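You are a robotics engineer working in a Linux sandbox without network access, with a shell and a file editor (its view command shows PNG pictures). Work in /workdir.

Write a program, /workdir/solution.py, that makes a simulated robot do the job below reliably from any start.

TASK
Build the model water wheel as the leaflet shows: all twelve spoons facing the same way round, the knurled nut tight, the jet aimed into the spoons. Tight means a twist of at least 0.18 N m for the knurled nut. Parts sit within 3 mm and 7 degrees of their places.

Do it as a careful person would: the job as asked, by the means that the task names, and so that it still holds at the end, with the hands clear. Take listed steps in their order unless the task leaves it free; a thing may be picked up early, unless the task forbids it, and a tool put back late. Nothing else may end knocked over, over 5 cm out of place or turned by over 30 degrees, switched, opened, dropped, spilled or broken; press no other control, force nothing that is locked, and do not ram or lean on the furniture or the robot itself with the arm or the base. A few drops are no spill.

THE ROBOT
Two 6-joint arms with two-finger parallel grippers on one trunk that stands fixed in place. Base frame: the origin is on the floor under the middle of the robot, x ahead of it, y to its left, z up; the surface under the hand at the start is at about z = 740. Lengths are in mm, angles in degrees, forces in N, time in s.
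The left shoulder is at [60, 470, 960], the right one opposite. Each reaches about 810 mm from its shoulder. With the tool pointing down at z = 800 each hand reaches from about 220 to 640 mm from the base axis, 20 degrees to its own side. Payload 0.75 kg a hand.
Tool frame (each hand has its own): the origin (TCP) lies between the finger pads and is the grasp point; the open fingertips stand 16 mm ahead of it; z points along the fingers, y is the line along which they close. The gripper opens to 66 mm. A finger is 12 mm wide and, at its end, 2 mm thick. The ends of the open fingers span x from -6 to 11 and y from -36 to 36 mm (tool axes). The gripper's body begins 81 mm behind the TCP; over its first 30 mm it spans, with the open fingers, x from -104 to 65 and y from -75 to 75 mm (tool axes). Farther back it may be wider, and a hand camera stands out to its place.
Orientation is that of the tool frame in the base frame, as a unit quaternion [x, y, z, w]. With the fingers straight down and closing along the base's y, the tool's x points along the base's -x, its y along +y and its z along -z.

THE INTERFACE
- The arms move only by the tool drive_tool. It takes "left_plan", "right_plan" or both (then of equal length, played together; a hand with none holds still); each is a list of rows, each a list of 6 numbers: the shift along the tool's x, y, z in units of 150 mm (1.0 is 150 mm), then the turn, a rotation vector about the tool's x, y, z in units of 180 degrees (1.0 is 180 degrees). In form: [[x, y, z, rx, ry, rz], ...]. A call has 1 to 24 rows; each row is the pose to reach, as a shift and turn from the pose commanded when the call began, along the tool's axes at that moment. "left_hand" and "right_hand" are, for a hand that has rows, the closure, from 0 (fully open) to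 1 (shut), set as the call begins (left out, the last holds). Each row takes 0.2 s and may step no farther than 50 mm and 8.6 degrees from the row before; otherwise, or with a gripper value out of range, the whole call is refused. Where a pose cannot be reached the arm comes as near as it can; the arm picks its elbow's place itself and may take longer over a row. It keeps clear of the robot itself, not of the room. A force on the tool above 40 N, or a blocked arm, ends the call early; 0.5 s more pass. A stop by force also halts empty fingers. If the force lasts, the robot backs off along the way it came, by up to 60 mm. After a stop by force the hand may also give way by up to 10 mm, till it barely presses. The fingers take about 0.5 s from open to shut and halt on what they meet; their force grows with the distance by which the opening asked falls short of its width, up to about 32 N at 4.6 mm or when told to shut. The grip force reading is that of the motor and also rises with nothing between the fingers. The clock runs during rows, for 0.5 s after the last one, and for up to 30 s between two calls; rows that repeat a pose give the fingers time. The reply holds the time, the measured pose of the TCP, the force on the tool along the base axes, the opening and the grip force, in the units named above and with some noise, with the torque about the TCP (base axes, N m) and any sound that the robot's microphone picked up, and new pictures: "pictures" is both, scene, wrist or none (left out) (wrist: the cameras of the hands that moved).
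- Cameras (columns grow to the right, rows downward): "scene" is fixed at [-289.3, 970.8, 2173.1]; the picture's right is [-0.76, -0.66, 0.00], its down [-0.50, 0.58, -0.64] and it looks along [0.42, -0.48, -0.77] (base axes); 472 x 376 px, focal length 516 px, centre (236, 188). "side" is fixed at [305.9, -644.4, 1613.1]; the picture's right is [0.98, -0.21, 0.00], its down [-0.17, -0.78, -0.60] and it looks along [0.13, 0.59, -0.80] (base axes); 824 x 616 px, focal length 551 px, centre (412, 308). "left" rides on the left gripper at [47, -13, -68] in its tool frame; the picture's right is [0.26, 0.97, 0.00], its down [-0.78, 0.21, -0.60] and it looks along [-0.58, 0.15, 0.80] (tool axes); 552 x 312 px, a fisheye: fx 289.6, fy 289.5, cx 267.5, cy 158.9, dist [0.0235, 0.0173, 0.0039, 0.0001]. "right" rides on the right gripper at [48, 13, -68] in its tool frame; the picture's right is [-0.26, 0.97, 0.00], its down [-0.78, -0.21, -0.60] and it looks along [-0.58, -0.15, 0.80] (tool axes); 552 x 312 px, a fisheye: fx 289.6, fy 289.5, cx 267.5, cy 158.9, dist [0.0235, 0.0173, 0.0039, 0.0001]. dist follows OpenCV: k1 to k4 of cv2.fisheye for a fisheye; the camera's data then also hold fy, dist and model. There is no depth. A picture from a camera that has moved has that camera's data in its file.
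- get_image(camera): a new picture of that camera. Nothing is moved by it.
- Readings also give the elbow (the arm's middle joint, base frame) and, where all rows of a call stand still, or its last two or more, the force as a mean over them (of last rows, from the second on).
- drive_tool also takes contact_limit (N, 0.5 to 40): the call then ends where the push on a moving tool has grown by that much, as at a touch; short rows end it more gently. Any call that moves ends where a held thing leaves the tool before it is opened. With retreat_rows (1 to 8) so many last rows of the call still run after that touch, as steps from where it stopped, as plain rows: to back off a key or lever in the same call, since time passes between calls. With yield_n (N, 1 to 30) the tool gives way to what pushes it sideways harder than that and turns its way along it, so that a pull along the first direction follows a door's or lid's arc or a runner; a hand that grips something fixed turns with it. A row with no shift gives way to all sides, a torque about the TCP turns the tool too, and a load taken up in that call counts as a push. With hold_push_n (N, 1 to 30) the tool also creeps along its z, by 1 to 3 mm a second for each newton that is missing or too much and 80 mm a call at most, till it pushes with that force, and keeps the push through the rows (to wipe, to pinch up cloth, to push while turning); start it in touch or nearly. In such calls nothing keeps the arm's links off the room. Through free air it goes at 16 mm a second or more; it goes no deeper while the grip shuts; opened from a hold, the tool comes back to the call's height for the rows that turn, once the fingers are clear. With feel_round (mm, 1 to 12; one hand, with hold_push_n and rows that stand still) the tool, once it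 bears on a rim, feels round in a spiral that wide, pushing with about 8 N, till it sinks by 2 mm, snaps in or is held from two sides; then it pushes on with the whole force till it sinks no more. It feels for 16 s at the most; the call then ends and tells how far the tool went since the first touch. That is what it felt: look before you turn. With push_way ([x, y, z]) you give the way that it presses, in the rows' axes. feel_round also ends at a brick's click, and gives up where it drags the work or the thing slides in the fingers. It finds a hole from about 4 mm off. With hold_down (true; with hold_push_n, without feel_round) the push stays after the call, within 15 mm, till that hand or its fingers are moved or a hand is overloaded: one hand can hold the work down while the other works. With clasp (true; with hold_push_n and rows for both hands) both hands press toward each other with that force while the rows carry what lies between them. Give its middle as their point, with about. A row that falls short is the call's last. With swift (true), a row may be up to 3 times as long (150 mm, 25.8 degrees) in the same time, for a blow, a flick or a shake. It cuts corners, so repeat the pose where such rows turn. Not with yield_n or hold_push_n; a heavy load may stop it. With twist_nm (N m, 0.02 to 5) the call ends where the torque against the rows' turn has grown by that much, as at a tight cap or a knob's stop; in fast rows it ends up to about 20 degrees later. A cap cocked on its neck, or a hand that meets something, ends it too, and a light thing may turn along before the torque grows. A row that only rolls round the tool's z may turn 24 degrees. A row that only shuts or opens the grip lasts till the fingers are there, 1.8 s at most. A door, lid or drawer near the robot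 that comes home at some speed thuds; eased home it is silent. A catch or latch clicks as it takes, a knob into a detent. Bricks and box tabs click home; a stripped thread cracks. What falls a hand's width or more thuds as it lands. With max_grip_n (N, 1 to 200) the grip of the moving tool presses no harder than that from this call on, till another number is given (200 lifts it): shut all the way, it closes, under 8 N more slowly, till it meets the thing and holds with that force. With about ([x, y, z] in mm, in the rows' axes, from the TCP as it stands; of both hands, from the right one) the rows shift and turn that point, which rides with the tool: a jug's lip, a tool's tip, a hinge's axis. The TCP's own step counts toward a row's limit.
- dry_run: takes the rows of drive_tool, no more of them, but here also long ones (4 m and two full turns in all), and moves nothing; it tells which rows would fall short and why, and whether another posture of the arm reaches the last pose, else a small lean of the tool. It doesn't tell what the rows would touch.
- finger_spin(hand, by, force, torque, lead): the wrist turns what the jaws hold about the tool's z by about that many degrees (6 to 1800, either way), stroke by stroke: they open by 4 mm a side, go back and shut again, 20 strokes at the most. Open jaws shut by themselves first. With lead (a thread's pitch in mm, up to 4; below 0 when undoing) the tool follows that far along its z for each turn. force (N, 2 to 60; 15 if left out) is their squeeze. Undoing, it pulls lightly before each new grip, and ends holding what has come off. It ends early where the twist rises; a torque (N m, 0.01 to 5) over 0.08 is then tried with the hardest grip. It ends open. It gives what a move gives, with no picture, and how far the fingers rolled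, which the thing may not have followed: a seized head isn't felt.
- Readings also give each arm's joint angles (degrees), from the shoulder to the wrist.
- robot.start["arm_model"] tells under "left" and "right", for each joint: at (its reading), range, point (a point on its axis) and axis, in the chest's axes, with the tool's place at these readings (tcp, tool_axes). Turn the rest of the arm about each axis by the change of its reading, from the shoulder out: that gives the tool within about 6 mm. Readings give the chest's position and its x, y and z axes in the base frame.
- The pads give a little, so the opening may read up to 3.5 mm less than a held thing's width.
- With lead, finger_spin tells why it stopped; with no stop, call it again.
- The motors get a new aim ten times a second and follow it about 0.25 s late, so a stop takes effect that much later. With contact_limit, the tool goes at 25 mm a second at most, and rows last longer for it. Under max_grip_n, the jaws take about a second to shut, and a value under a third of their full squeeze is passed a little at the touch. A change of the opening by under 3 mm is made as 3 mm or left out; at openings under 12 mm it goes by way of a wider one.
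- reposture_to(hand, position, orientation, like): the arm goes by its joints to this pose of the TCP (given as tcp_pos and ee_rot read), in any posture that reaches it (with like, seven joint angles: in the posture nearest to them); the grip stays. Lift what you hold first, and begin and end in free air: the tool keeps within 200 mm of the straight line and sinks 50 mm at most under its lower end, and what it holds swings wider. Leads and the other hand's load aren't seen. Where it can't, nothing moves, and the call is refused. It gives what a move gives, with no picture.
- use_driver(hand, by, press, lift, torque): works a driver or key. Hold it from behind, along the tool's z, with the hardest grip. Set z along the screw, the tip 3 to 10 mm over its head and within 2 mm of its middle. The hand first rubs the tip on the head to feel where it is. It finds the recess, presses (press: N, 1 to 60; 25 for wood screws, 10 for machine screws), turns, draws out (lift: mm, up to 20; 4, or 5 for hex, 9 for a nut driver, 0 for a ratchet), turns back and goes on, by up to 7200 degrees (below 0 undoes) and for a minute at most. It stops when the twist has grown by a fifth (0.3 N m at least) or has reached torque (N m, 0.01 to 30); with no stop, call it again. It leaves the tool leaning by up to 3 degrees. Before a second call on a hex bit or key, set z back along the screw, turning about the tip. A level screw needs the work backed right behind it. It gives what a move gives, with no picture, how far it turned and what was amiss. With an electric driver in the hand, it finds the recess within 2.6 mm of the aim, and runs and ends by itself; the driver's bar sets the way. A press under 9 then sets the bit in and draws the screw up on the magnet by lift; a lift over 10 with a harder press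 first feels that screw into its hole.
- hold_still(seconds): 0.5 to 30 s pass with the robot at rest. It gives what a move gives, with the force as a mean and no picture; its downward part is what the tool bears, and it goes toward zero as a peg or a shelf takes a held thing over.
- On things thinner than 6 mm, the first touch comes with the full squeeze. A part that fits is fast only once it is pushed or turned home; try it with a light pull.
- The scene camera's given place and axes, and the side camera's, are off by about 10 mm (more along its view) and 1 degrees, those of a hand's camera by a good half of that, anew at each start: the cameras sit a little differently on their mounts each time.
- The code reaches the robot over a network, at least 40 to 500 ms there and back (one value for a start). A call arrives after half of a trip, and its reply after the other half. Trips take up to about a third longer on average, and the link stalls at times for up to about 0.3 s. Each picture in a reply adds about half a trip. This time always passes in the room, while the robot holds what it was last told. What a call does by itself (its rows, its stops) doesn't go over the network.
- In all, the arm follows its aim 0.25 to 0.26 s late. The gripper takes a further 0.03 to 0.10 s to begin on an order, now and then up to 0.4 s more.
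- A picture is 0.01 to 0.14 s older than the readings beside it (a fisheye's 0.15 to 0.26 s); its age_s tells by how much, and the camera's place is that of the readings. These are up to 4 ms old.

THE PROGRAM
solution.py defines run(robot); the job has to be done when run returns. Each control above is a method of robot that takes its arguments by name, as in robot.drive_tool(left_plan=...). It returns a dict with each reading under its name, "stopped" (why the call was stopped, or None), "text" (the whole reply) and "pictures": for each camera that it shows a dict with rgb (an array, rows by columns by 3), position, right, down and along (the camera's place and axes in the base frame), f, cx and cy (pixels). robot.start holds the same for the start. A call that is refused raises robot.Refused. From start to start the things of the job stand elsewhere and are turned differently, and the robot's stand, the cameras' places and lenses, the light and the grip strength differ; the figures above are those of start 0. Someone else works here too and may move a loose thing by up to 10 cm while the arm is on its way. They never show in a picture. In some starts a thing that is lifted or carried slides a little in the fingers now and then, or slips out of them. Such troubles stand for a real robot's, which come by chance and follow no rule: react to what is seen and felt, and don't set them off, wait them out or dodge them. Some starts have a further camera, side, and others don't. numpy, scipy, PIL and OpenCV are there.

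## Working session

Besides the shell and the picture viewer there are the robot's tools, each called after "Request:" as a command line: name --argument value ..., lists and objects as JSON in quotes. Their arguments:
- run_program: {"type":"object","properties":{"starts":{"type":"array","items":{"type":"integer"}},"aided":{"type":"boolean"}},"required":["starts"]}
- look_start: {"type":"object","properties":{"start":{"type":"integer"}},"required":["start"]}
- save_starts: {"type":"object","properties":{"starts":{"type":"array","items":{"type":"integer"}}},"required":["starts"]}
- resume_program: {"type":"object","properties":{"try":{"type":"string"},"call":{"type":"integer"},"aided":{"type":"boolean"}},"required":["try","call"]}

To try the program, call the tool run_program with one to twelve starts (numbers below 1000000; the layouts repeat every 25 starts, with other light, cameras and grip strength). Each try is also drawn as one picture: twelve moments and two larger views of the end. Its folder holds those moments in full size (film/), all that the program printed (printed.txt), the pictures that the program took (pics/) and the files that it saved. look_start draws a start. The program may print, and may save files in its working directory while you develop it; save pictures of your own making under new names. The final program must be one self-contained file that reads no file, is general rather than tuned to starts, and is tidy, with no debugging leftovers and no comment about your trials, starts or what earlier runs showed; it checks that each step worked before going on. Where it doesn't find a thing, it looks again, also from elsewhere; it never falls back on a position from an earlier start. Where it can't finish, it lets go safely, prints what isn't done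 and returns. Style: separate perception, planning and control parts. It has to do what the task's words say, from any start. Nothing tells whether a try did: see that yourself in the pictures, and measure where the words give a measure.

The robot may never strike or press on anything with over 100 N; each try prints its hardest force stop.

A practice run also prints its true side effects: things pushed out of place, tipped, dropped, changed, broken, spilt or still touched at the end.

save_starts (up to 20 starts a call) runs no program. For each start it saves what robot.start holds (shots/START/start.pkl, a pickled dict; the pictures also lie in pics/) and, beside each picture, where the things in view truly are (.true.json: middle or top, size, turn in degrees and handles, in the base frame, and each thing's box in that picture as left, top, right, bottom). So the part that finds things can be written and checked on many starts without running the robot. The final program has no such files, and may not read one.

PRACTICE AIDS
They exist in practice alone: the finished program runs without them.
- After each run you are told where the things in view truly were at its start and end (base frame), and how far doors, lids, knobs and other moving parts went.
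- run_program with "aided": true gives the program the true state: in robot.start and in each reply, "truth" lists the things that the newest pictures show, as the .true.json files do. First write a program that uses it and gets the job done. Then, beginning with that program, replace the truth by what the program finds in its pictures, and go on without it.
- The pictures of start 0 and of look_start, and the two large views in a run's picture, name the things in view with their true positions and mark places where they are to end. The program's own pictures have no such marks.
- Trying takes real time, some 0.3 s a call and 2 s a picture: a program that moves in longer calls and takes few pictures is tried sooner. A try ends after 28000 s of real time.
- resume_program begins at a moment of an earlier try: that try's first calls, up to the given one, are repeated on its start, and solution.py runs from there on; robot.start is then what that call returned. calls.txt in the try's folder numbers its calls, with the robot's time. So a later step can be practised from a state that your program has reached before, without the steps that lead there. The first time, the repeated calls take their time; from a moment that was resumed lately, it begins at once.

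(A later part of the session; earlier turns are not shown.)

View /workdir/v/a.png

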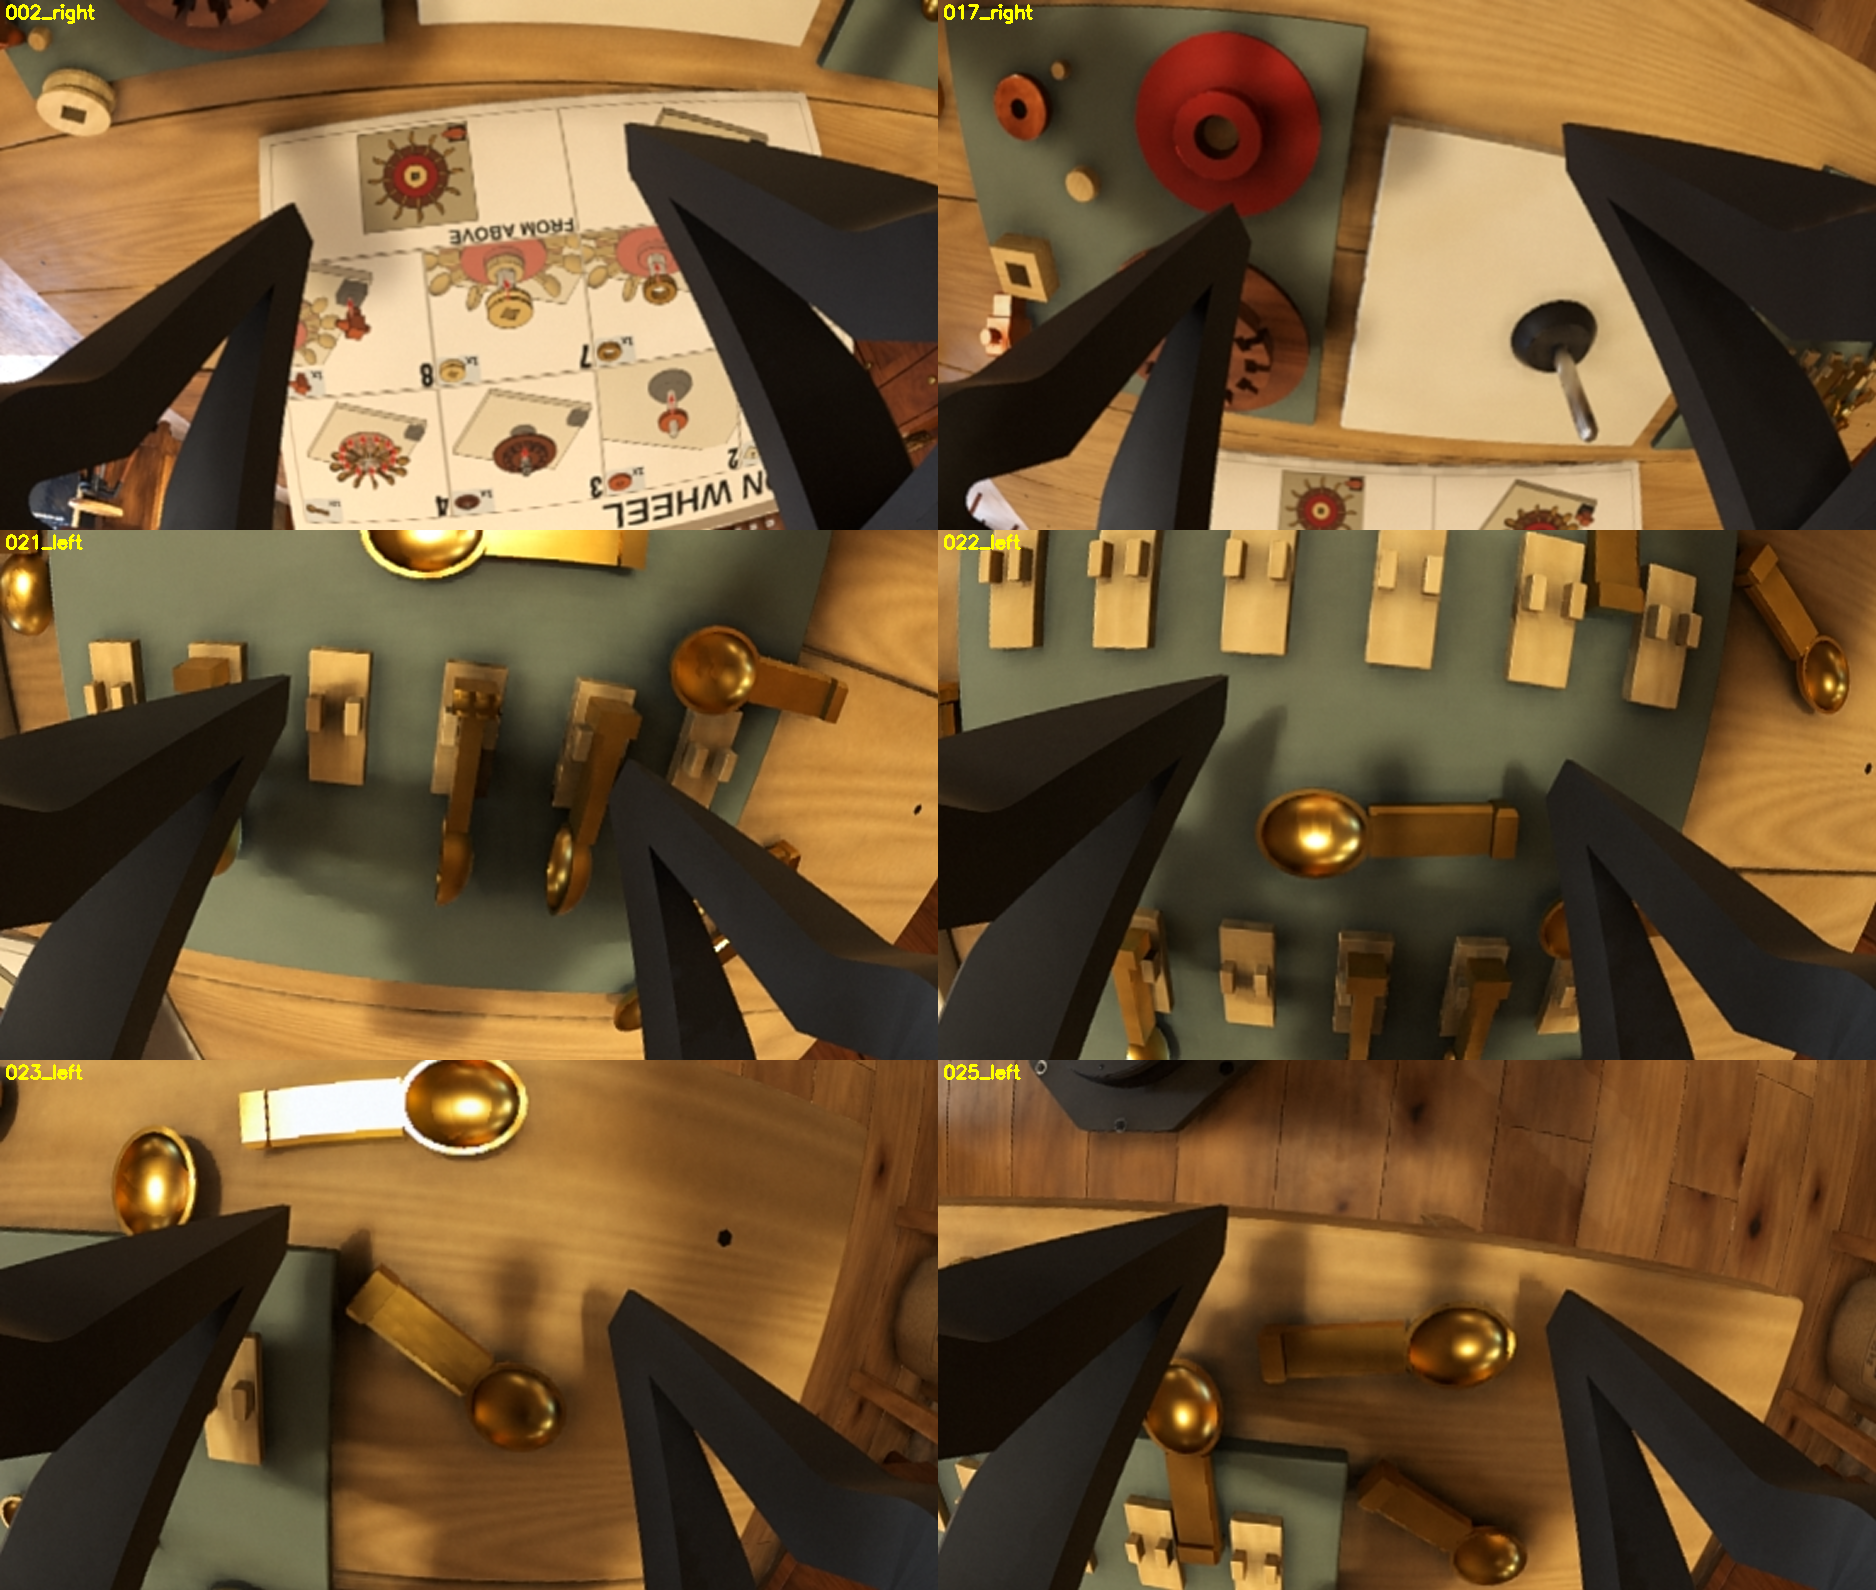

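```bash
cd /workdir; mkdir -p dev; cat > dev/kin.py <<'E'
import numpy as np
from scipy.spatial.transform import Rotation as Rot
def rx(a):
    c,s=np.cos(np.radians(a)),np.sin(np.radians(a)); return np.array([[1,0,0],[0,c,-s],[0,s,c]])
def ry(a):
    c,s=np.cos(np.radians(a)),np.sin(np.radians(a)); return np.array([[c,0,s],[0,1,0],[-s,0,c]])
def rz(a):
    c,s=np.cos(np.radians(a)),np.sin(np.radians(a)); return np.array([[c,-s,0],[s,c,0],[0,0,1]])
SH={'left':np.array([60,470,960.]),'right':np.array([60,-470,960.])}
L1=np.hypot(300,60);B=np.degrees(np.arctan2(60,300));L2=300.;L3=199.8
LO=np.array([-175,-104,2,-175,-105,-175.]);HI=np.array([175,70,178,175,126,175.])
def fk(side,q):
    R=rz(q[0])@ry(q[1]); p=SH[side]+R@[60,0,300]
    R=R@ry(q[2]); p=p+R@[0,0,L2]
    R=R@rz(q[3])@ry(q[4])@rz(q[5])
    return p+R[:,2]*L3,R
def ik(side,p,R,flip=False):
    w=np.asarray(p)-R[:,2]*L3-SH[side]
    q1=np.degrees(np.arctan2(w[1],w[0])); r=np.hypot(w[0],w[1]); d=np.hypot(r,w[2])
    c=(d*d-L1*L1-L2*L2)/(2*L1*L2)
    if abs(c)>1: return None
    e=np.arccos(c); a=np.arctan2(r,w[2])-np.arctan2(L2*np.sin(e),L1+L2*c)
    q2=np.degrees(a)-B; q3=np.degrees(e)+B
    M=(rz(q1)@ry(q2+q3)).T@R
    s=-1 if flip else 1
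    q5=s*np.degrees(np.arccos(np.clip(M[2,2],-1,1)))
    q4=np.degrees(np.arctan2(s*M[1,2],s*M[0,2])); q6=np.degrees(np.arctan2(s*M[2,1],-s*M[2,0]))
    return np.array([q1,q2,q3,q4,q5,q6])
def joints(side,r):
    q=np.array(r[side+'_joint angles'])[[0,1,3,4,5,6]]
    return q*([-1,1,1,-1,1,-1] if side=='left' else 1)
def pose(side,r):
    return np.array(r[side+'_tcp_pos']),Rot.from_quat(r[side+'_ee_rot']).as_matrix()
def Rdown(yaw,lean=0.0,roll=0.0):
    return rz(yaw)@ry(180-lean)@rz(roll)
def ok(q,m=3): return q is not None and np.all(q>LO+m) and np.all(q<HI-m)
class Arm:
    def __init__(s,robot,side,log):
        s.r=robot;s.side=side;s.log=log
        s.p,s.R=pose(side,robot.start)
    def jump(s,p,R):
        q=ik(s.side,p,R); sg=-1 if s.side=='left' else 1
        like=[float(v) for v in (sg*q[0],q[1],0,q[2],sg*q[3],q[4],sg*q[5])]
        r=s.r.reposture_to(hand=s.side,position=[float(v) for v in p],orientation=[float(v) for v in Rot.from_matrix(R).as_quat()],like=like)
        s.p,s.R=np.array(p,float),R
        s.log.append(dict(side=s.side,p=s.p,R=s.R,r=r,kind='jump'))
        return r
    def path(s,poses,pics='none',**kw):
        while poses:
            ch,poses=poses[:24],poses[24:]
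            rows=[list(s.R.T@(q-s.p)/150)+list(Rot.from_matrix(s.R.T@Q).as_rotvec()/np.pi) for q,Q in ch]
            r=s.r.drive_tool(**{s.side+'_plan':[[float(x) for x in w] for w in rows]},pictures=pics if not poses else 'none',**kw)
            s.p,s.R=ch[-1]
            s.log.append(dict(side=s.side,p=s.p,R=s.R,r=r,kind='drive',n=len(ch)))
        return r
    def go(s,p,R,step=40,astep=7,hold=0,**kw):
        p=np.array(p,float)
        assert ok(ik(s.side,p,R),1),(p,ik(s.side,p,R))
        d=np.linalg.norm(p-s.p); rv=Rot.from_matrix(s.R.T@R).as_rotvec()
        n=max(1,int(np.ceil(max(d/step,np.degrees(np.linalg.norm(rv))/astep))))
        poses=[(s.p+(p-s.p)*(i+1)/n, s.R@Rot.from_rotvec(rv*(i+1)/n).as_matrix()) for i in range(n)]
        return s.path(poses+[poses[-1]]*hold,**kw)
    def goq(s,q1,hold=0,**kw):
        q0=ik(s.side,s.p,s.R); n=1
        while True:
            poses=[fk(s.side,q0+(q1-q0)*i/n) for i in range(n+1)]
            if all(np.linalg.norm(a[0]-b[0])<40 and Rot.from_matrix(a[1].T@b[1]).magnitude()<np.radians(8) for a,b in zip(poses,poses[1:])): break
            n+=1
        return s.path(poses[1:]+[poses[-1]]*hold,**kw)
E
python3 - <<'E'
import sys,pickle; sys.path.insert(0,'/workdir/dev')
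from kin import *
for e in pickle.load(open('/workdir/runs/003_start0/log.pkl','rb')):
    s=e['side'];p,R=pose(s,e['r']);q=joints(s,e['r'])
    print(s,(ik(s,p,R)-q).round(2),(fk(s,q)[0]-p).round(1))
E
cat > solution.py <<'E'
import sys,pickle,time; sys.path.insert(0,'/workdir/dev')
from kin import *
def run(robot):
    log=[]; rng=np.random.default_rng(0); t0=time.time(); print('t0',t0)
    for side in ('right','left'):
        A=Arm(robot,side,log); sg=1 if side=='right' else -1
        r=A.jump([420,-300*sg,930],Rdown(25*sg,10)); print(r['text'])
        print(robot.dry_run(**{side+'_plan':[[0,0,0.1,0,0,0],[-3,0,0,0,0,0]]}))
        for base in ([420,-300*sg,930],[600,-300*sg,900]):
            r=A.go(base,Rdown(20*sg,20),hold=3)
            q0=ik(side,A.p,A.R)
            for j in range(6):
                for d in [3,3.25,3.5,3.75,3.5,3,2.5,2,1.5,1,0.5,0,-0.5,-3,0]:
                    q=q0.copy(); q[j]+=d
                    A.goq(q)
            for k in range(3):
                A.goq(q0+[3,3,3,3,3,3]); A.goq(q0)
                for s in (0.5,1,3):
                    r=robot.hold_still(seconds=s); log.append(dict(side=side,p=A.p,R=A.R,r=r,kind='hold'))
            for k in range(30):
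                A.goq(q0+rng.normal(size=6)*rng.choice([0.5,3]))
        A.go([300,-400*sg,1000],Rdown(0))
    print('time',time.time()-t0,len(log))
    pickle.dump(log,open('log.pkl','wb'))
E
```

```text
right [-0.03 -0.02 -0.01  0.    0.01  0.02] [-0.1  0.2 -0.2]
right [ 0.02  0.6  -1.4   0.01  0.8  -0.11] [ 0.4 -0.1 -0.9]
right [ 0.02 -0.7   1.36  0.04 -0.7   0.06] [ 0.2 -0.3 -0.3]
right [ 0.02 -0.84  1.52  0.02 -0.76  0.13] [ 0.2 -0.2 -0.9]
right [-0.02 -0.14  0.21  0.   -0.12 -0.  ] [0.4 0.4 0.3]
right [-0.03 -0.03  0.11  0.02  0.05  0.08] [0.7 0.4 0.2]
right [ 0.04 -0.13  0.08  0.01  0.    0.1 ] [ 0.4 -0.  -0.3]
right [ 0.06 -0.04  0.12 -0.05 -0.03  0.13] [0.5 0.4 0.3]
right [-0.   -0.08  0.09 -0.01  0.03  0.13] [0.5 0.1 0.1]
right [ 0.02 -0.03 -0.01  0.03  0.02  0.05] [-0.  -0.2 -0.2]
right [ 0.11 -0.06  0.1  -0.02 -0.08  0.11] [ 0.3 -0.5  0.1]
right [-0.01 -0.19  0.17 -0.02 -0.05  0.  ] [ 0.5  0.5 -0.2]
right [ 0.07 -0.06  0.11 -0.12  0.    0.13] [0.4 0.3 0.1]
right [ 0.01 -0.1   0.05 -0.06  0.01  0.11] [0.2 0.3 0.1]
left [-0.04 -0.14  0.21 -0.05 -0.17 -0.14] [ 0.4  0.4 -0.1]
left [-0.03 -0.11  0.17  0.08 -0.12 -0.12] [ 0.3 -0.1 -0.2]
left [ 0.01 -0.16  0.1   0.03 -0.09  0.03] [-0.2 -0.1 -0.7]
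left [ 0.09 -0.1   0.17 -0.03 -0.11  0.1 ] [ 0.6 -0.4 -0. ]
left [-0.04 -0.15  0.11  0.08 -0.12 -0.1 ] [ 0.1 -0.1 -0.3]
```

Request:
run_program --starts '[0,1]' --aided true

```text
start 0: the program ran to its end; ended at 528 s after 550 calls; force stops 0; side effects: none; picture: runs/004_start0/film.png
truly, at the start (base frame, mm): wheel stand middle [515.0, 10.0, 793.0], turned -90.0 degrees; brass spoon middle [385.0, 480.0, 746.0], turned 57.0 degrees; brass spoon middle [360.0, 387.0, 753.0], turned -176.0 degrees; brass spoon middle [640.0, 447.0, 753.0], turned -52.0 degrees; brass spoon middle [473.0, 161.0, 745.0], turned -5.0 degrees; brass spoon middle [314.0, 449.0, 746.0], turned 99.0 degrees; brass spoon middle [471.0, 332.0, 756.0], turned -85.0 degrees; brass spoon middle [581.0, 443.0, 753.0], turned -76.0 degrees; brass spoon middle [552.0, 370.0, 764.0], turned 0.0 degrees; brass spoon middle [552.0, 330.0, 764.0], turned 0.0 degrees; brass spoon middle [499.0, 422.0, 755.0], turned -91.0 degrees; brass spoon middle [552.0, 250.0, 764.0], turned 0.0 degrees; brass spoon middle [324.0, 285.0, 746.0], turned 127.0 degrees; thrust washer middle [407.0, -337.0, 754.0], turned -170.0 degrees; wooden hub middle [565.0, -225.0, 784.0], turned -90.0 degrees; cover plate middle [412.0, -207.0, 758.0], turned -90.0 degrees
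truly, at the end (base frame, mm): wheel stand middle [515.0, 10.0, 793.0], turned -90.0 degrees; brass spoon middle [385.0, 480.0, 746.0], turned 57.0 degrees; brass spoon middle [360.0, 387.0, 753.0], turned -176.0 degrees; brass spoon middle [640.0, 447.0, 753.0], turned -52.0 degrees; brass spoon middle [473.0, 161.0, 745.0], turned -5.0 degrees; brass spoon middle [314.0, 449.0, 746.0], turned 99.0 degrees; brass spoon middle [471.0, 332.0, 756.0], turned -85.0 degrees; brass spoon middle [581.0, 443.0, 753.0], turned -76.0 degrees; brass spoon middle [552.0, 370.0, 764.0], turned 0.0 degrees; brass spoon middle [552.0, 330.0, 764.0], turned 0.0 degrees; brass spoon middle [499.0, 422.0, 755.0], turned -91.0 degrees; brass spoon middle [552.0, 250.0, 764.0], turned 0.0 degrees; brass spoon middle [324.0, 285.0, 746.0], turned 127.0 degrees; thrust washer middle [407.0, -337.0, 754.0], turned -170.0 degrees; wooden hub middle [565.0, -225.0, 784.0], turned -90.0 degrees; cover plate middle [412.0, -207.0, 758.0], turned -90.0 degrees
e last pose from here)', 'left hand would fall short': 'row 2 (row 2: the arm is stretched; short by 237.0 mm and 0.0 degrees; no clear posture reaches the last pose from here)', 'truth': [{'name': 'wheel stand', 'centre': [515.0, 10.0, 793.0], 'size': [260.0, 240.0, 106.0], 'yaw': -90.0, 'tilt': 0, 'foot_top_z': [740.0, 846.0]}, {'name': 'brass spoon', 'centre': [385.0, 480.0, 746.0], 'size': [76.0, 13.0, 28.0], 'yaw': 57.0, 'tilt': 90, 'foot_top_z': [739.0, 753.0]}, {'name': 'brass spoon', 'centre': [360.0, 387.0, 753.0], 'size': [76.0, 13.0, 28.0], 'yaw': -176.0, 'tilt': 90, 'foot_top_z': [743.0, 763.0]}, {'name': 'brass spoon', 'centre': [640.0, 447.0, 753.0], 'size': [76.0, 13.0, 28.0], 'yaw': -52.0, 'tilt': 90, 'foot_top_z': [739.0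, 767.0]}, {'name': 'brass spoon', 'centre': [473.0, 161.0, 745.0], 'size': [76.0, 13.0, 28.0], 'yaw': -5.0, 'tilt': 90, 'foot_top_z': [737.0, 753.0]}, {'name': 'brass spoon', 'centre': [314.0, 449.0, 746.0], 'size': [76.0, 13.0, 28.0], 'yaw': 99.0, 'tilt': 90, 'foot_top_z': [739.0, 753.0]}, {'name': 'brass spoon', 'centre': [471.0, 332.0, 756.0], 'size': [76.0, 13.0, 28.0], 'yaw': -85.0, 'tilt': 90, 'foot_top_z': [749.0, 763.0]}, {'name': 'brass spoon', 'centre': [581.0, 443.0, 753.0], 'size': [76.0, 13.0, 28.0], 'yaw': -76.0, 'tilt': 90, 'foot_top_z': [739.0, 767.0]}, {'name': 'brass spoon', 'centre': [552.0, 370.0, 764.0], 'size': [76.0, 13.0, 28.0], 'yaw': 0.0, 'tilt': 0, 'foot_top_z': [750.0, 778.0]}, {'name': 'brass spoon', 'centre': [552.0, 330.0, 764.0], 'size': [76.0, 13.0, 28.0], 'yaw': 0.0, 'tilt': 0, 'foot_top_z': [750.0, 778.0]}, {'name': 'brass spoon', 'centre': [499.0, 422.0, 755.0], 'size': [76.0, 13.0, 28.0], 'yaw': -91.0, 'tilt': 90, 'foot_top_z': [744.0, 765.0]}, {'name': 'brass spoon', 'centre': [552.0, 250.0, 764.0], 'size': [76.0, 13.0, 28.0], 'yaw': 0.0, 'tilt': 0, 'foot_top_z': [750.0, 778.0]}, {'name': 'brass spoon', 'centre': [324.0, 285.0, 746.0], 'size': [76.0, 13.0, 28.0], 'yaw': 127.0, 'tilt': 90, 'foot_top_z': [739.0, 753.0]}, {'name': 'thrust washer', 'centre': [407.0, -337.0, 754.0], 'size': [37.0, 37.0, 8.0], 'yaw': -170.0, 'tilt': 0, 'foot_top_z': [750.0, 758.0]}, {'name': 'wooden hub', 'centre': [565.0, -225.0, 784.0], 'size': [147.0, 147.0, 69.0], 'yaw': -90.0, 'tilt': 0, 'foot_top_z': [750.0, 819.0]}, {'name': 'cover plate', 'centre': [412.0, -207.0, 758.0], 'size': [100.0, 100.0, 16.0], 'yaw': -90.0, 'tilt': 0, 'foot_top_z': [750.0, 766.0]}], 'pictures': {}}
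time 321.8317301273346 548

start 1: the program ran to its end; ended at 572 s after 550 calls; force stops 0; side effects: none; picture: runs/004_start1/film.png
truly, at the start (base frame, mm): wheel stand middle [520.0, -23.0, 793.0], turned 90.0 degrees; brass spoon middle [524.0, 409.0, 746.0], turned 12.0 degrees; brass spoon middle [422.0, 320.0, 764.0], turned 0.0 degrees; brass spoon middle [422.0, 280.0, 764.0], turned 0.0 degrees; brass spoon middle [422.0, 240.0, 764.0], turned 0.0 degrees; brass spoon middle [397.0, 399.0, 750.0], turned -176.0 degrees; brass spoon middle [442.0, 182.0, 756.0], turned 2.0 degrees; brass spoon middle [612.0, 385.0, 758.0], turned 80.0 degrees; brass spoon middle [552.0, 320.0, 764.0], turned 0.0 degrees; brass spoon middle [460.0, 432.0, 746.0], turned -92.0 degrees; brass spoon middle [342.0, 158.0, 746.0], turned 92.0 degrees; brass spoon middle [326.0, 281.0, 746.0], turned 123.0 degrees; brass spoon middle [546.0, 222.0, 758.0], turned 1.0 degrees; thrust washer middle [476.0, -421.0, 754.0], turned 9.0 degrees; wooden hub middle [570.0, -295.0, 784.0], turned -90.0 degrees; cover plate middle [417.0, -278.0, 758.0], turned -90.0 degrees
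truly, at the end (base frame, mm): wheel stand middle [520.0, -23.0, 793.0], turned 90.0 degrees; brass spoon middle [524.0, 409.0, 746.0], turned 12.0 degrees; brass spoon middle [422.0, 320.0, 764.0], turned 0.0 degrees; brass spoon middle [422.0, 280.0, 764.0], turned 0.0 degrees; brass spoon middle [422.0, 240.0, 764.0], turned 0.0 degrees; brass spoon middle [397.0, 399.0, 750.0], turned -176.0 degrees; brass spoon middle [442.0, 182.0, 756.0], turned 2.0 degrees; brass spoon middle [612.0, 385.0, 758.0], turned 80.0 degrees; brass spoon middle [552.0, 320.0, 764.0], turned 0.0 degrees; brass spoon middle [460.0, 432.0, 746.0], turned -92.0 degrees; brass spoon middle [342.0, 158.0, 746.0], turned 92.0 degrees; brass spoon middle [326.0, 281.0, 746.0], turned 123.0 degrees; brass spoon middle [546.0, 222.0, 758.0], turned 1.0 degrees; thrust washer middle [476.0, -421.0, 754.0], turned 9.0 degrees; wooden hub middle [570.0, -295.0, 784.0], turned -90.0 degrees; cover plate middle [417.0, -278.0, 758.0], turned -90.0 degrees
reaches the last pose from here)', 'left hand would fall short': 'row 2 (row 2: the arm is stretched; short by 237.0 mm and 0.0 degrees; no clear posture reaches the last pose from here)', 'truth': [{'name': 'wheel stand', 'centre': [520.0, -23.0, 793.0], 'size': [260.0, 240.0, 106.0], 'yaw': 90.0, 'tilt': 0, 'foot_top_z': [740.0, 846.0]}, {'name': 'brass spoon', 'centre': [524.0, 409.0, 746.0], 'size': [76.0, 13.0, 28.0], 'yaw': 12.0, 'tilt': 90, 'foot_top_z': [739.0, 753.0]}, {'name': 'brass spoon', 'centre': [422.0, 320.0, 764.0], 'size': [76.0, 13.0, 28.0], 'yaw': 0.0, 'tilt': 0, 'foot_top_z': [750.0, 778.0]}, {'name': 'brass spoon', 'centre': [422.0, 280.0, 764.0], 'size': [76.0, 13.0, 28.0], 'yaw': 0.0, 'tilt': 0, 'foot_top_z': [750.0, 778.0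]}, {'name': 'brass spoon', 'centre': [422.0, 240.0, 764.0], 'size': [76.0, 13.0, 28.0], 'yaw': 0.0, 'tilt': 0, 'foot_top_z': [750.0, 778.0]}, {'name': 'brass spoon', 'centre': [397.0, 399.0, 750.0], 'size': [76.0, 13.0, 28.0], 'yaw': -176.0, 'tilt': 31, 'foot_top_z': [734.0, 766.0]}, {'name': 'brass spoon', 'centre': [442.0, 182.0, 756.0], 'size': [76.0, 13.0, 28.0], 'yaw': 2.0, 'tilt': 90, 'foot_top_z': [749.0, 763.0]}, {'name': 'brass spoon', 'centre': [612.0, 385.0, 758.0], 'size': [76.0, 13.0, 28.0], 'yaw': 80.0, 'tilt': 0, 'foot_top_z': [744.0, 772.0]}, {'name': 'brass spoon', 'centre': [552.0, 320.0, 764.0], 'size': [76.0, 13.0, 28.0], 'yaw': 0.0, 'tilt': 0, 'foot_top_z': [750.0, 778.0]}, {'name': 'brass spoon', 'centre': [460.0, 432.0, 746.0], 'size': [76.0, 13.0, 28.0], 'yaw': -92.0, 'tilt': 90, 'foot_top_z': [739.0, 753.0]}, {'name': 'brass spoon', 'centre': [342.0, 158.0, 746.0], 'size': [76.0, 13.0, 28.0], 'yaw': 92.0, 'tilt': 90, 'foot_top_z': [739.0, 753.0]}, {'name': 'brass spoon', 'centre': [326.0, 281.0, 746.0], 'size': [76.0, 13.0, 28.0], 'yaw': 123.0, 'tilt': 90, 'foot_top_z': [739.0, 753.0]}, {'name': 'brass spoon', 'centre': [546.0, 222.0, 758.0], 'size': [76.0, 13.0, 28.0], 'yaw': 1.0, 'tilt': 62, 'foot_top_z': [745.0, 770.0]}, {'name': 'thrust washer', 'centre': [476.0, -421.0, 754.0], 'size': [37.0, 37.0, 8.0], 'yaw': 9.0, 'tilt': 0, 'foot_top_z': [750.0, 758.0]}, {'name': 'wooden hub', 'centre': [570.0, -295.0, 784.0], 'size': [147.0, 147.0, 69.0], 'yaw': -90.0, 'tilt': 0, 'foot_top_z': [750.0, 819.0]}, {'name': 'cover plate', 'centre': [417.0, -278.0, 758.0], 'size': [100.0, 100.0, 16.0], 'yaw': -90.0, 'tilt': 0, 'foot_top_z': [750.0, 766.0]}], 'pictures': {}}
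time 347.42986702919006 548
```

```bash
cd /workdir; head -1 runs/004_start*/printed.txt; grep -n "stopped" runs/004_start0/printed.txt | cut -c1-900 | head -1; cat > dev/an1.py <<'E'
import sys,pickle; sys.path.insert(0,'/workdir/dev')
from kin import *
np.set_printoptions(suppress=True,linewidth=200,precision=2)
log=pickle.load(open(sys.argv[1],'rb'))
prev=None
for i,e in enumerate(log[int(sys.argv[2]):int(sys.argv[3])]):
    s=e['side'];p,R=pose(s,e['r']);q=joints(s,e['r']);qc=ik(s,e['p'],e['R'])
    if prev is None: prev=(qc,q)
    f=lambda v:' '.join('%5.2f'%x for x in v)
    g=lambda v:' '.join('%4.1f'%x for x in v)
    print(i,e['kind'][0],'dc',f(qc-prev[0]),'|e',f(q-qc),'|p',g(p-e['p']),'|F',g(e['r'][s+'_contact_force']))
    prev=(qc,q)
E
python3 dev/an1.py runs/004_start0/log.pkl 0 112
```

```text
==> runs/004_start0/printed.txt <==
t0 1798552401.9580483

==> runs/004_start1/printed.txt <==
t0 1798552401.4932525
21:{'stopped': None, 'text': 'right hand would fall short: row 2 (row 2: the arm is stretched; short by 238.0 mm and 0.0 degrees; no clear posture reaches the last pose from here)', 'right hand would fall short': 'row 2 (row 2: the arm is stretched; short by 238.0 mm and 0.0 degrees; no clear posture reaches the last pose from here)', 'truth': [{'name': 'wheel stand', 'centre': [515.0, 10.0, 793.0], 'size': [260.0, 240.0, 106.0], 'yaw': -90.0, 'tilt': 0, 'foot_top_z': [740.0, 846.0]}, {'name': 'brass spoon', 'centre': [385.0, 480.0, 746.0], 'size': [76.0, 13.0, 28.0], 'yaw': 57.0, 'tilt': 90, 'foot_top_z': [739.0, 753.0]}, {'name': 'brass spoon', 'centre': [360.0, 387.0, 753.0], 'size': [76.0, 13.0, 28.0], 'yaw': -176.0, 'tilt': 90, 'foot_top_z': [743.0, 763.0]}, {'name': 'brass spoon', 'centre': [640.0, 447.0, 753.0], 'size': [76.0, 13.0, 28.0], 'yaw':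 -52.0, 'tilt': 90, 'foot_top_z': [
0 j dc  0.00  0.00  0.00  0.00  0.00  0.00 |e  0.10  2.23 -0.33  0.16  0.30 -0.14 |p -1.5  0.4 -13.8 |F  5.3  2.8 -0.8
1 d dc  1.06 -4.94  8.30 -3.18 -13.20  8.06 |e -0.07  2.07 -0.33 -0.16  0.50  0.10 |p -0.8 -1.1 -12.8 |F  5.4  1.9 -0.1
2 d dc  3.00  0.00  0.00  0.00 -0.00  0.00 |e -0.17  1.97 -0.23 -0.06  0.40  0.10 |p -0.7 -1.9 -12.8 |F  4.3  2.2 -0.2
3 d dc  0.25 -0.00  0.00  0.00  0.00 -0.00 |e -0.02  1.97 -0.13 -0.16  0.40  0.20 |p -1.6 -1.5 -13.5 |F  4.9  1.9 -0.1
4 d dc  0.25  0.00  0.00 -0.00 -0.00 -0.00 |e -0.07  1.97 -0.03 -0.16  0.40  0.30 |p -1.7 -1.7 -13.3 |F  3.4  2.5 -1.7
5 d dc  0.25 -0.00  0.00  0.00  0.00 -0.00 |e -0.02  1.87 -0.03 -0.16  0.40  0.30 |p -1.5 -2.1 -13.3 |F  2.9  1.9 -1.1
6 d dc -0.25  0.00 -0.00 -0.00 -0.00  0.00 |e  0.23  1.87 -0.03 -0.16  0.40  0.00 |p -2.5 -0.6 -13.2 |F  2.5  2.7 -1.0
7 d dc -0.50  0.00  0.00  0.00  0.00  0.00 |e  0.13  1.87 -0.03  0.14  0.40 -0.20 |p -2.8 -0.2 -13.2 |F  2.8  2.5 -0.8
8 d dc -0.50 -0.00  0.00 -0.00  0.00  0.00 |e  0.33  1.87 -0.03 -0.06  0.40  0.10 |p -3.4  0.7 -13.1 |F  3.3  1.8 -0.3
9 d dc -0.50  0.00  0.00  0.00 -0.00 -0.00 |e  0.43  1.87 -0.03 -0.06  0.30  0.10 |p -3.4  1.1 -13.1 |F  1.9  2.4 -0.3
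10 d dc -0.50  0.00  0.00 -0.00 -0.00 -0.00 |e  0.33  1.87 -0.03 -0.16  0.30  0.20 |p -3.0  0.2 -12.9 |F  2.4  1.3 -0.3
11 d dc -0.50 -0.00  0.00 -0.00  0.00  0.00 |e  0.23  1.87 -0.03 -0.16  0.30  0.00 |p -3.0 -0.1 -12.9 |F  2.4  1.8 -0.8
12 d dc -0.50  0.00  0.00  0.00  0.00 -0.00 |e  0.23  1.77 -0.03 -0.16  0.30 -0.10 |p -2.7 -0.6 -12.8 |F  2.2  0.5 -0.1
13 d dc -0.50  0.00  0.00 -0.00  0.00  0.00 |e  0.23  1.77 -0.03 -0.16  0.30 -0.10 |p -2.7 -0.0 -12.8 |F  2.2  1.8 -0.4
14 d dc -0.50 -0.00  0.00 -0.00 -0.00 -0.00 |e  0.23  1.77 -0.03 -0.16  0.30 -0.10 |p -2.7 -0.3 -12.7 |F  1.4  1.3 -0.7
15 d dc -2.50  0.00 -0.00  0.00  0.00  0.00 |e  0.23  1.77 -0.03 -0.26  0.30  0.00 |p -2.7 -0.2 -12.6 |F  3.7  1.1 -1.5
16 d dc  3.00  0.00  0.00  0.00  0.00  0.00 |e -0.37  1.77  0.07 -0.16  0.20  0.00 |p -0.8 -3.9 -12.4 |F  2.2  1.4 -0.7
17 d dc -0.00  3.00  0.00 -0.00 -0.00 -0.00 |e -0.27  0.27 -0.03  0.24  0.20 -0.70 |p -0.7 -2.1 -1.6 |F -1.0 -0.3  1.9
18 d dc -0.00  0.25  0.00  0.00  0.00 -0.00 |e -0.27  0.12  0.07  0.24  0.00 -0.70 |p  0.1 -1.8 -1.1 |F  0.7  0.4  1.5
19 d dc  0.00  0.25  0.00  0.00  0.00  0.00 |e -0.27  0.17  0.07  0.24  0.00 -0.70 |p -0.2 -1.8 -1.8 |F -0.4 -0.3  1.1
20 d dc -0.00  0.25  0.00 -0.00 -0.00  0.00 |e -0.27  0.12  0.07  0.24  0.00 -0.70 |p -0.1 -2.1 -1.3 |F -1.4 -0.6  1.2
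21 d dc  0.00 -0.25  0.00  0.00  0.00 -0.00 |e -0.27  0.47  0.07  0.24  0.20 -0.70 |p -1.2 -2.3 -3.4 |F -2.7 -1.1 -0.2
22 d dc -0.00 -0.50  0.00 -0.00 -0.00  0.00 |e -0.27  0.97  0.07  0.34  0.20 -0.80 |p -1.7 -2.4 -6.8 |F  0.2 -0.6  0.0
23 d dc  0.00 -0.50  0.00  0.00 -0.00 -0.00 |e -0.27  1.47  0.07  0.04  0.20 -0.50 |p -1.8 -3.2 -10.3 |F  1.3  0.1 -1.4
24 d dc  0.00 -0.50 -0.00  0.00  0.00 -0.00 |e -0.27  1.97  0.07  0.04  0.20 -0.40 |p -2.1 -3.2 -13.7 |F  1.9  0.7 -2.0
25 d dc  0.00 -0.50  0.00  0.00 -0.00  0.00 |e -0.27  2.07  0.07  0.04  0.20 -0.40 |p -2.2 -3.3 -15.2 |F  3.3  1.5 -1.3
26 d dc -0.00 -0.50  0.00 -0.00 -0.00 -0.00 |e -0.27  2.27  0.07  0.04  0.30 -0.40 |p -2.6 -3.3 -16.3 |F  1.6  0.5 -2.1
27 d dc  0.00 -0.50 -0.00 -0.00 -0.00  0.00 |e -0.27  2.07  0.07  0.34  0.30 -0.40 |p -2.6 -2.6 -15.2 |F  2.4  1.7 -2.5
28 d dc  0.00 -0.50  0.00  0.00  0.00  0.00 |e -0.07  1.97  0.07 -0.16  0.30  0.10 |p -2.4 -2.4 -14.6 |F  3.6  2.1 -1.3
29 d dc -0.00 -0.50  0.00 -0.00  0.00 -0.00 |e -0.07  1.97  0.07 -0.06  0.30  0.10 |p -2.3 -2.0 -14.5 |F  3.5  1.4 -0.8
30 d dc  0.00 -2.50  0.00 -0.00 -0.00  0.00 |e -0.07  1.87  0.17 -0.06  0.20  0.20 |p -2.1 -1.6 -14.2 |F  2.8  1.0 -1.9
31 d dc -0.00  3.00  0.00  0.00  0.00 -0.00 |e -0.07 -0.33  0.37 -0.06 -0.10 -0.10 |p -1.8 -1.5  0.5 |F -0.1 -0.4  2.9
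32 d dc -0.00  0.00  3.00 -0.00 -0.00 -0.00 |e  0.03  0.07 -0.23  0.04  0.00 -0.10 |p  1.2  0.3  0.8 |F  0.1  0.6  0.5
33 d dc  0.00  0.00  0.25  0.00 -0.00  0.00 |e -0.07  0.17 -0.28 -0.06  0.00 -0.10 |p  0.7  0.1  0.0 |F -0.8  1.1  0.6
34 d dc  0.00 -0.00  0.25 -0.00  0.00  0.00 |e -0.07  0.27 -0.03 -0.06  0.00 -0.10 |p -0.5 -0.3 -1.5 |F  0.8  0.1  1.4
35 d dc -0.00  0.00  0.25 -0.00 -0.00 -0.00 |e -0.07  0.27 -0.18 -0.06  0.00 -0.10 |p  0.6  0.1 -0.5 |F  0.6  0.8  1.5
36 d dc  0.00 -0.00 -0.25  0.00  0.00  0.00 |e -0.07  0.27  0.07 -0.06  0.20 -0.10 |p -1.6 -1.0 -2.3 |F -0.5  0.9  0.0
37 d dc -0.00  0.00 -0.50 -0.00 -0.00 -0.00 |e -0.07  0.27  0.57  0.24  0.20 -0.20 |p -4.6 -1.9 -5.0 |F -3.6 -2.0 -0.2
38 d dc  0.00  0.00 -0.50  0.00  0.00  0.00 |e -0.07  0.27  0.87  0.24  0.20 -0.40 |p -6.1 -3.0 -6.5 |F -3.3 -1.8  0.0
39 d dc  0.00  0.00 -0.50  0.00 -0.00  0.00 |e -0.07  0.27  0.77  0.24  0.20 -0.40 |p -5.3 -2.7 -6.2 |F -3.1 -1.9 -1.0
40 d dc  0.00 -0.00 -0.50 -0.00  0.00  0.00 |e -0.07  0.27  0.67  0.24  0.20 -0.40 |p -5.0 -2.4 -5.7 |F -4.0 -1.1 -1.0
41 d dc -0.00  0.00 -0.50  0.00 -0.00 -0.00 |e -0.07  0.27  0.87  0.24  0.30 -0.40 |p -5.8 -2.9 -6.8 |F -2.6 -2.9 -1.2
42 d dc  0.00  0.00 -0.50 -0.00 -0.00  0.00 |e -0.07  0.27  0.57  0.24  0.30 -0.40 |p -4.7 -2.3 -5.6 |F -4.3 -2.5  0.0
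43 d dc -0.00 -0.00 -0.50  0.00  0.00 -0.00 |e -0.07  0.27  0.77  0.14  0.30 -0.40 |p -5.2 -3.0 -6.8 |F -3.7 -1.3 -1.4
44 d dc  0.00  0.00 -0.50 -0.00 -0.00 -0.00 |e -0.07  0.27  0.67  0.14  0.30 -0.40 |p -4.6 -2.6 -5.9 |F -2.9 -2.0 -1.0
45 d dc -0.00  0.00 -2.50 -0.00 -0.00  0.00 |e -0.07  0.37  0.97  0.04  0.10 -0.40 |p -5.3 -2.9 -8.0 |F -3.1 -2.1  0.0
46 d dc  0.00 -0.00  3.00  0.00  0.00  0.00 |e -0.07  0.37 -0.03  0.14  0.10 -0.50 |p -0.7 -0.6 -2.2 |F  1.8  1.0  0.6
47 d dc -0.00  0.00  0.00  3.00 -0.00 -0.00 |e -0.07  0.37  0.27 -0.36  0.00 -0.30 |p -1.5 -2.3 -4.0 |F -0.7  0.0  1.5
48 d dc  0.00 -0.00  0.00  0.25  0.00  0.00 |e -0.07  0.37  0.37 -0.51  0.00  0.10 |p -1.5 -2.5 -4.1 |F  0.9 -0.3  1.6
49 d dc  0.00  0.00  0.00  0.25  0.00 -0.00 |e -0.07  0.37  0.37  0.14  0.00 -0.50 |p -2.2 -1.2 -4.3 |F  1.2  0.8  0.9
50 d dc  0.00  0.00  0.00  0.25  0.00  0.00 |e -0.07  0.37  0.37 -0.01  0.00 -0.10 |p -2.1 -1.8 -4.5 |F -1.5 -0.7 -0.4
51 d dc  0.00  0.00  0.00 -0.25  0.00  0.00 |e -0.07  0.37  0.37  0.24  0.00 -0.10 |p -2.4 -1.3 -4.5 |F -1.9 -0.8  0.2
52 d dc -0.00  0.00  0.00 -0.50 -0.00  0.00 |e -0.17  0.37  0.37  0.44  0.20 -0.10 |p -2.7 -1.0 -4.4 |F -2.0 -0.7 -0.2
53 d dc  0.00 -0.00  0.00 -0.50  0.00 -0.00 |e -0.17  0.37  0.27  0.24  0.20 -0.30 |p -2.5 -1.8 -4.7 |F -1.5 -1.0 -0.2
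54 d dc  0.00  0.00  0.00 -0.50  0.00  0.00 |e -0.17  0.37  0.27  0.74  0.20 -0.30 |p -2.9 -0.7 -4.6 |F -2.2 -1.4 -0.4
55 d dc  0.00  0.00  0.00 -0.50 -0.00  0.00 |e -0.17  0.37  0.27  0.34  0.20 -0.30 |p -2.3 -1.4 -4.2 |F -1.3 -0.8  1.0
56 d dc  0.00  0.00  0.00 -0.50  0.00 -0.00 |e -0.17  0.37  0.27  0.04  0.20 -0.30 |p -2.2 -2.2 -4.4 |F -0.6 -0.7 -0.2
57 d dc  0.00  0.00  0.00 -0.50  0.00  0.00 |e -0.17  0.37  0.27  0.54  0.20 -0.30 |p -2.7 -1.1 -4.3 |F -1.2 -1.0 -0.8
58 d dc  0.00  0.00  0.00 -0.50  0.00  0.00 |e -0.17  0.37  0.27  0.24  0.20 -0.20 |p -2.5 -1.7 -4.3 |F -0.8  0.5 -0.2
59 d dc -0.00  0.00  0.00 -0.50 -0.00 -0.00 |e -0.17  0.37  0.17  0.74  0.20 -0.50 |p -2.9 -0.8 -4.4 |F -1.5 -0.3  0.1
60 d dc  0.00  0.00  0.00 -2.50  0.00  0.00 |e -0.07  0.37  0.17  0.14  0.30  0.10 |p -2.1 -1.8 -4.4 |F -0.5 -0.4  0.5
61 d dc  0.00 -0.00  0.00  3.00  0.00 -0.00 |e -0.07  0.47  0.17 -0.46  0.30  0.10 |p -1.6 -2.8 -4.3 |F -0.8  0.6  0.9
62 d dc  0.00  0.00  0.00 -0.00  3.00 -0.00 |e -0.07  0.47  0.17 -0.06  0.20 -0.10 |p -1.9 -1.5 -4.1 |F -2.0 -1.2 -0.8
63 d dc -0.00  0.00  0.00  0.00  0.25 -0.00 |e -0.07  0.47  0.17 -0.06  0.05 -0.10 |p -1.5 -1.2 -4.0 |F  0.3  0.1  0.0
64 d dc  0.00 -0.00  0.00 -0.00  0.25  0.00 |e -0.07  0.47  0.17  0.04  0.00 -0.30 |p -1.4 -1.4 -3.8 |F -1.2  0.4  0.4
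65 d dc  0.00  0.00  0.00  0.00  0.25 -0.00 |e -0.17  0.47  0.17  0.04 -0.25 -0.30 |p -0.7 -1.1 -3.7 |F  0.7  1.0  1.0
66 d dc  0.00  0.00  0.00 -0.00 -0.25  0.00 |e -0.17  0.47  0.17  0.14  0.30 -0.50 |p -2.1 -1.8 -4.0 |F -2.4 -0.4 -0.8
67 d dc  0.00  0.00  0.00  0.00 -0.50 -0.00 |e -0.17  0.47  0.17  0.04  0.20 -0.30 |p -1.7 -2.1 -4.1 |F  0.3 -0.3  1.5
68 d dc  0.00  0.00  0.00  0.00 -0.50  0.00 |e -0.17  0.47  0.17  0.04  0.60 -0.30 |p -3.0 -2.8 -4.6 |F -1.9 -2.2  1.4
69 d dc  0.00  0.00  0.00  0.00 -0.50 -0.00 |e -0.17  0.47  0.17 -0.16  0.50 -0.10 |p -2.1 -2.8 -4.5 |F -1.0  0.3  1.2
70 d dc -0.00  0.00  0.00  0.00 -0.50  0.00 |e -0.17  0.47  0.17 -0.06  0.30  0.00 |p -1.8 -2.4 -4.4 |F  0.0  0.3  1.0
71 d dc  0.00 -0.00  0.00 -0.00 -0.50  0.00 |e -0.17  0.47  0.17 -0.26  0.20  0.20 |p -1.3 -2.4 -4.2 |F  0.6 -0.6  1.5
72 d dc  0.00  0.00  0.00  0.00 -0.50  0.00 |e -0.17  0.47  0.17 -0.26  0.60  0.30 |p -2.7 -3.0 -4.8 |F -2.0 -1.6  0.6
73 d dc  0.00  0.00  0.00 -0.00 -0.50  0.00 |e -0.07  0.47  0.17 -0.26  0.60  0.10 |p -2.4 -2.9 -4.6 |F -1.6 -0.7  0.8
74 d dc  0.00  0.00  0.00 -0.00 -0.50  0.00 |e -0.17  0.47  0.17  0.14  0.70 -0.20 |p -3.2 -2.3 -4.9 |F -1.4 -1.2  0.1
75 d dc  0.00 -0.00  0.00 -0.00 -2.50  0.00 |e -0.07  0.47  0.17 -0.16  0.60  0.20 |p -2.5 -2.4 -4.9 |F  0.7  0.5  1.0
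76 d dc -0.00  0.00 -0.00  0.00  3.00 -0.00 |e -0.07  0.47  0.17 -0.16  0.20  0.20 |p -1.6 -1.9 -4.4 |F -1.3  0.7 -0.7
77 d dc  0.00  0.00  0.00  0.00  0.00  3.00 |e -0.07  0.47  0.17 -0.26  0.30  0.00 |p -1.7 -2.2 -4.5 |F -0.7  0.3  0.7
78 d dc  0.00  0.00  0.00  0.00  0.00  0.25 |e -0.07  0.47  0.17 -0.26  0.30 -0.25 |p -1.8 -2.2 -4.6 |F  0.6  0.0  1.0
79 d dc  0.00  0.00  0.00  0.00  0.00  0.25 |e -0.07  0.47  0.17 -0.26  0.30  0.00 |p -1.9 -2.2 -4.7 |F -0.2  0.2  0.3
80 d dc  0.00  0.00  0.00  0.00  0.00  0.25 |e -0.07  0.47  0.17 -0.26  0.30 -0.25 |p -1.9 -2.2 -4.7 |F -0.9 -0.5  0.8
81 d dc  0.00  0.00  0.00  0.00  0.00 -0.25 |e -0.07  0.47  0.17 -0.26  0.30  0.00 |p -1.9 -2.1 -4.8 |F -0.3  1.4  1.6
82 d dc  0.00  0.00  0.00  0.00  0.00 -0.50 |e -0.07  0.57  0.17  0.24  0.30 -0.30 |p -2.2 -1.2 -5.0 |F -0.6 -0.5  0.7
83 d dc  0.00  0.00  0.00  0.00  0.00 -0.50 |e -0.07  0.57  0.17  0.04  0.10  0.10 |p -1.7 -1.3 -4.9 |F  1.0 -0.1  1.3
84 d dc  0.00  0.00  0.00  0.00  0.00 -0.50 |e -0.07  0.57  0.17 -0.16  0.20  0.50 |p -1.8 -1.7 -4.9 |F -2.0 -1.4 -0.3
85 d dc  0.00  0.00  0.00  0.00  0.00 -0.50 |e -0.07  0.57  0.17 -0.26  0.00  0.20 |p -1.4 -1.5 -4.7 |F  0.0  0.4  1.7
86 d dc  0.00  0.00  0.00  0.00  0.00 -0.50 |e -0.07  0.57  0.17  0.14  0.20 -0.20 |p -2.4 -1.1 -5.0 |F -2.0 -1.2 -0.3
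87 d dc  0.00  0.00  0.00  0.00  0.00 -0.50 |e -0.07  0.57  0.17  0.14  0.10  0.00 |p -2.0 -0.9 -4.8 |F  0.3  0.1  1.9
88 d dc  0.00  0.00  0.00  0.00  0.00 -0.50 |e -0.07  0.57  0.17  0.04  0.10  0.30 |p -2.0 -1.2 -4.9 |F -1.5 -1.1 -0.8
89 d dc  0.00  0.00  0.00  0.00  0.00 -0.50 |e  0.03  0.57  0.17 -0.26  0.20  0.80 |p -2.0 -1.6 -5.0 |F -0.5 -0.3  0.1
90 d dc  0.00  0.00  0.00  0.00  0.00 -2.50 |e  0.03  0.57  0.17 -0.26  0.20  0.60 |p -2.0 -1.5 -5.0 |F -1.9 -0.9 -0.5
91 d dc  0.00  0.00  0.00  0.00  0.00  3.00 |e  0.03  0.57  0.17 -0.26  0.20 -0.20 |p -2.0 -1.5 -5.0 |F -0.1  0.3  0.3
92 d dc  3.00  3.00  3.00  3.00  3.00  3.00 |e -0.37 -0.13 -0.33 -0.46  0.10 -0.20 |p  2.7 -2.1  2.6 |F -0.2 -0.2  2.3
93 d dc -3.00 -3.00 -3.00 -3.00 -3.00 -3.00 |e -0.17  2.17  0.37  0.34  0.90 -0.40 |p -5.9 -3.4 -18.1 |F -0.1  0.1 -2.5
94 h dc  0.00  0.00  0.00  0.00  0.00  0.00 |e -0.17  2.07  0.27  0.04  0.70 -0.40 |p -4.9 -3.6 -16.6 |F  1.1  1.1 -2.9
95 h dc  0.00  0.00  0.00  0.00  0.00  0.00 |e -0.17  2.07  0.17  0.04  0.70 -0.40 |p -4.4 -3.5 -15.9 |F  1.1  0.0 -2.2
96 h dc  0.00  0.00  0.00  0.00  0.00  0.00 |e -0.17  1.97  0.07  0.04  0.70 -0.40 |p -3.7 -3.3 -14.7 |F  0.9  0.2 -1.7
97 d dc  3.00  3.00  3.00  3.00  3.00  3.00 |e -0.37  0.17 -0.33  0.04 -0.20 -0.50 |p  2.8 -0.9  0.5 |F  0.8  0.3  1.2
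98 d dc -3.00 -3.00 -3.00 -3.00 -3.00 -3.00 |e  0.03  2.27  0.47  0.34  0.50 -0.10 |p -6.4 -2.2 -18.7 |F -0.2  0.2 -1.9
99 h dc  0.00  0.00  0.00  0.00  0.00  0.00 |e  0.03  2.17  0.47  0.24  0.30 -0.10 |p -5.0 -2.3 -17.5 |F  1.0 -0.6 -2.2
100 h dc  0.00  0.00  0.00  0.00  0.00  0.00 |e -0.07  2.07  0.37  0.14  0.30 -0.10 |p -4.6 -2.0 -16.7 |F  0.0  0.4 -2.4
101 h dc  0.00  0.00  0.00  0.00  0.00  0.00 |e -0.07  1.97  0.27  0.14  0.30 -0.10 |p -3.5 -2.0 -15.5 |F  1.1  0.7 -0.9
102 d dc  3.00  3.00  3.00  3.00  3.00  3.00 |e -0.37  0.27 -0.63 -0.46  0.10 -0.20 |p  4.4 -1.6  1.8 |F  1.1 -0.5  1.3
103 d dc -3.00 -3.00 -3.00 -3.00 -3.00 -3.00 |e  0.33  1.97  0.67  0.04  0.60  0.40 |p -8.1 -1.4 -18.0 |F -0.5  0.3 -1.7
104 h dc  0.00  0.00  0.00  0.00  0.00  0.00 |e  0.23  1.87  0.67  0.04  0.50  0.40 |p -7.0 -1.6 -17.1 |F -0.1  1.3 -1.9
105 h dc  0.00  0.00  0.00  0.00  0.00  0.00 |e  0.23  1.87  0.57  0.04  0.50  0.40 |p -6.8 -1.5 -16.4 |F  0.5  0.6 -2.1
106 h dc  0.00  0.00  0.00  0.00  0.00  0.00 |e  0.23  1.77  0.47 -0.06  0.40  0.40 |p -5.7 -1.2 -14.8 |F  1.1  1.2 -2.0
107 d dc  0.38 -0.40  1.92  0.31 -1.61  1.08 |e -0.05  1.96 -0.35 -0.17  0.61 -0.08 |p -1.3 -2.0 -12.3 |F  5.2  1.6 -0.5
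108 d dc  2.46 -1.71 -5.72 -2.18  1.73 -8.06 |e -0.01  2.38  0.17 -0.19  0.18  0.68 |p -1.4 -1.4 -18.4 |F  0.3  0.2 -2.5
109 d dc -2.95  1.49  3.43  1.60 -0.28  7.18 |e  0.14  0.89 -0.46  0.02  0.16 -0.50 |p  0.8  1.3 -3.5 |F  2.2  1.2  1.4
110 d dc  0.05  1.31  0.03  0.45  0.61 -0.16 |e -0.00  0.08 -0.29 -0.33 -0.15  0.16 |p  1.6  0.1  1.1 |F  1.1  0.1  2.7
111 d dc -2.17 -3.45 -1.04  0.48 -3.48 -0.67 |e -0.24  2.23  0.55  0.58  0.53 -0.87 |p -4.8 -2.5 -20.0 |F -0.3  0.8 -2.0
```

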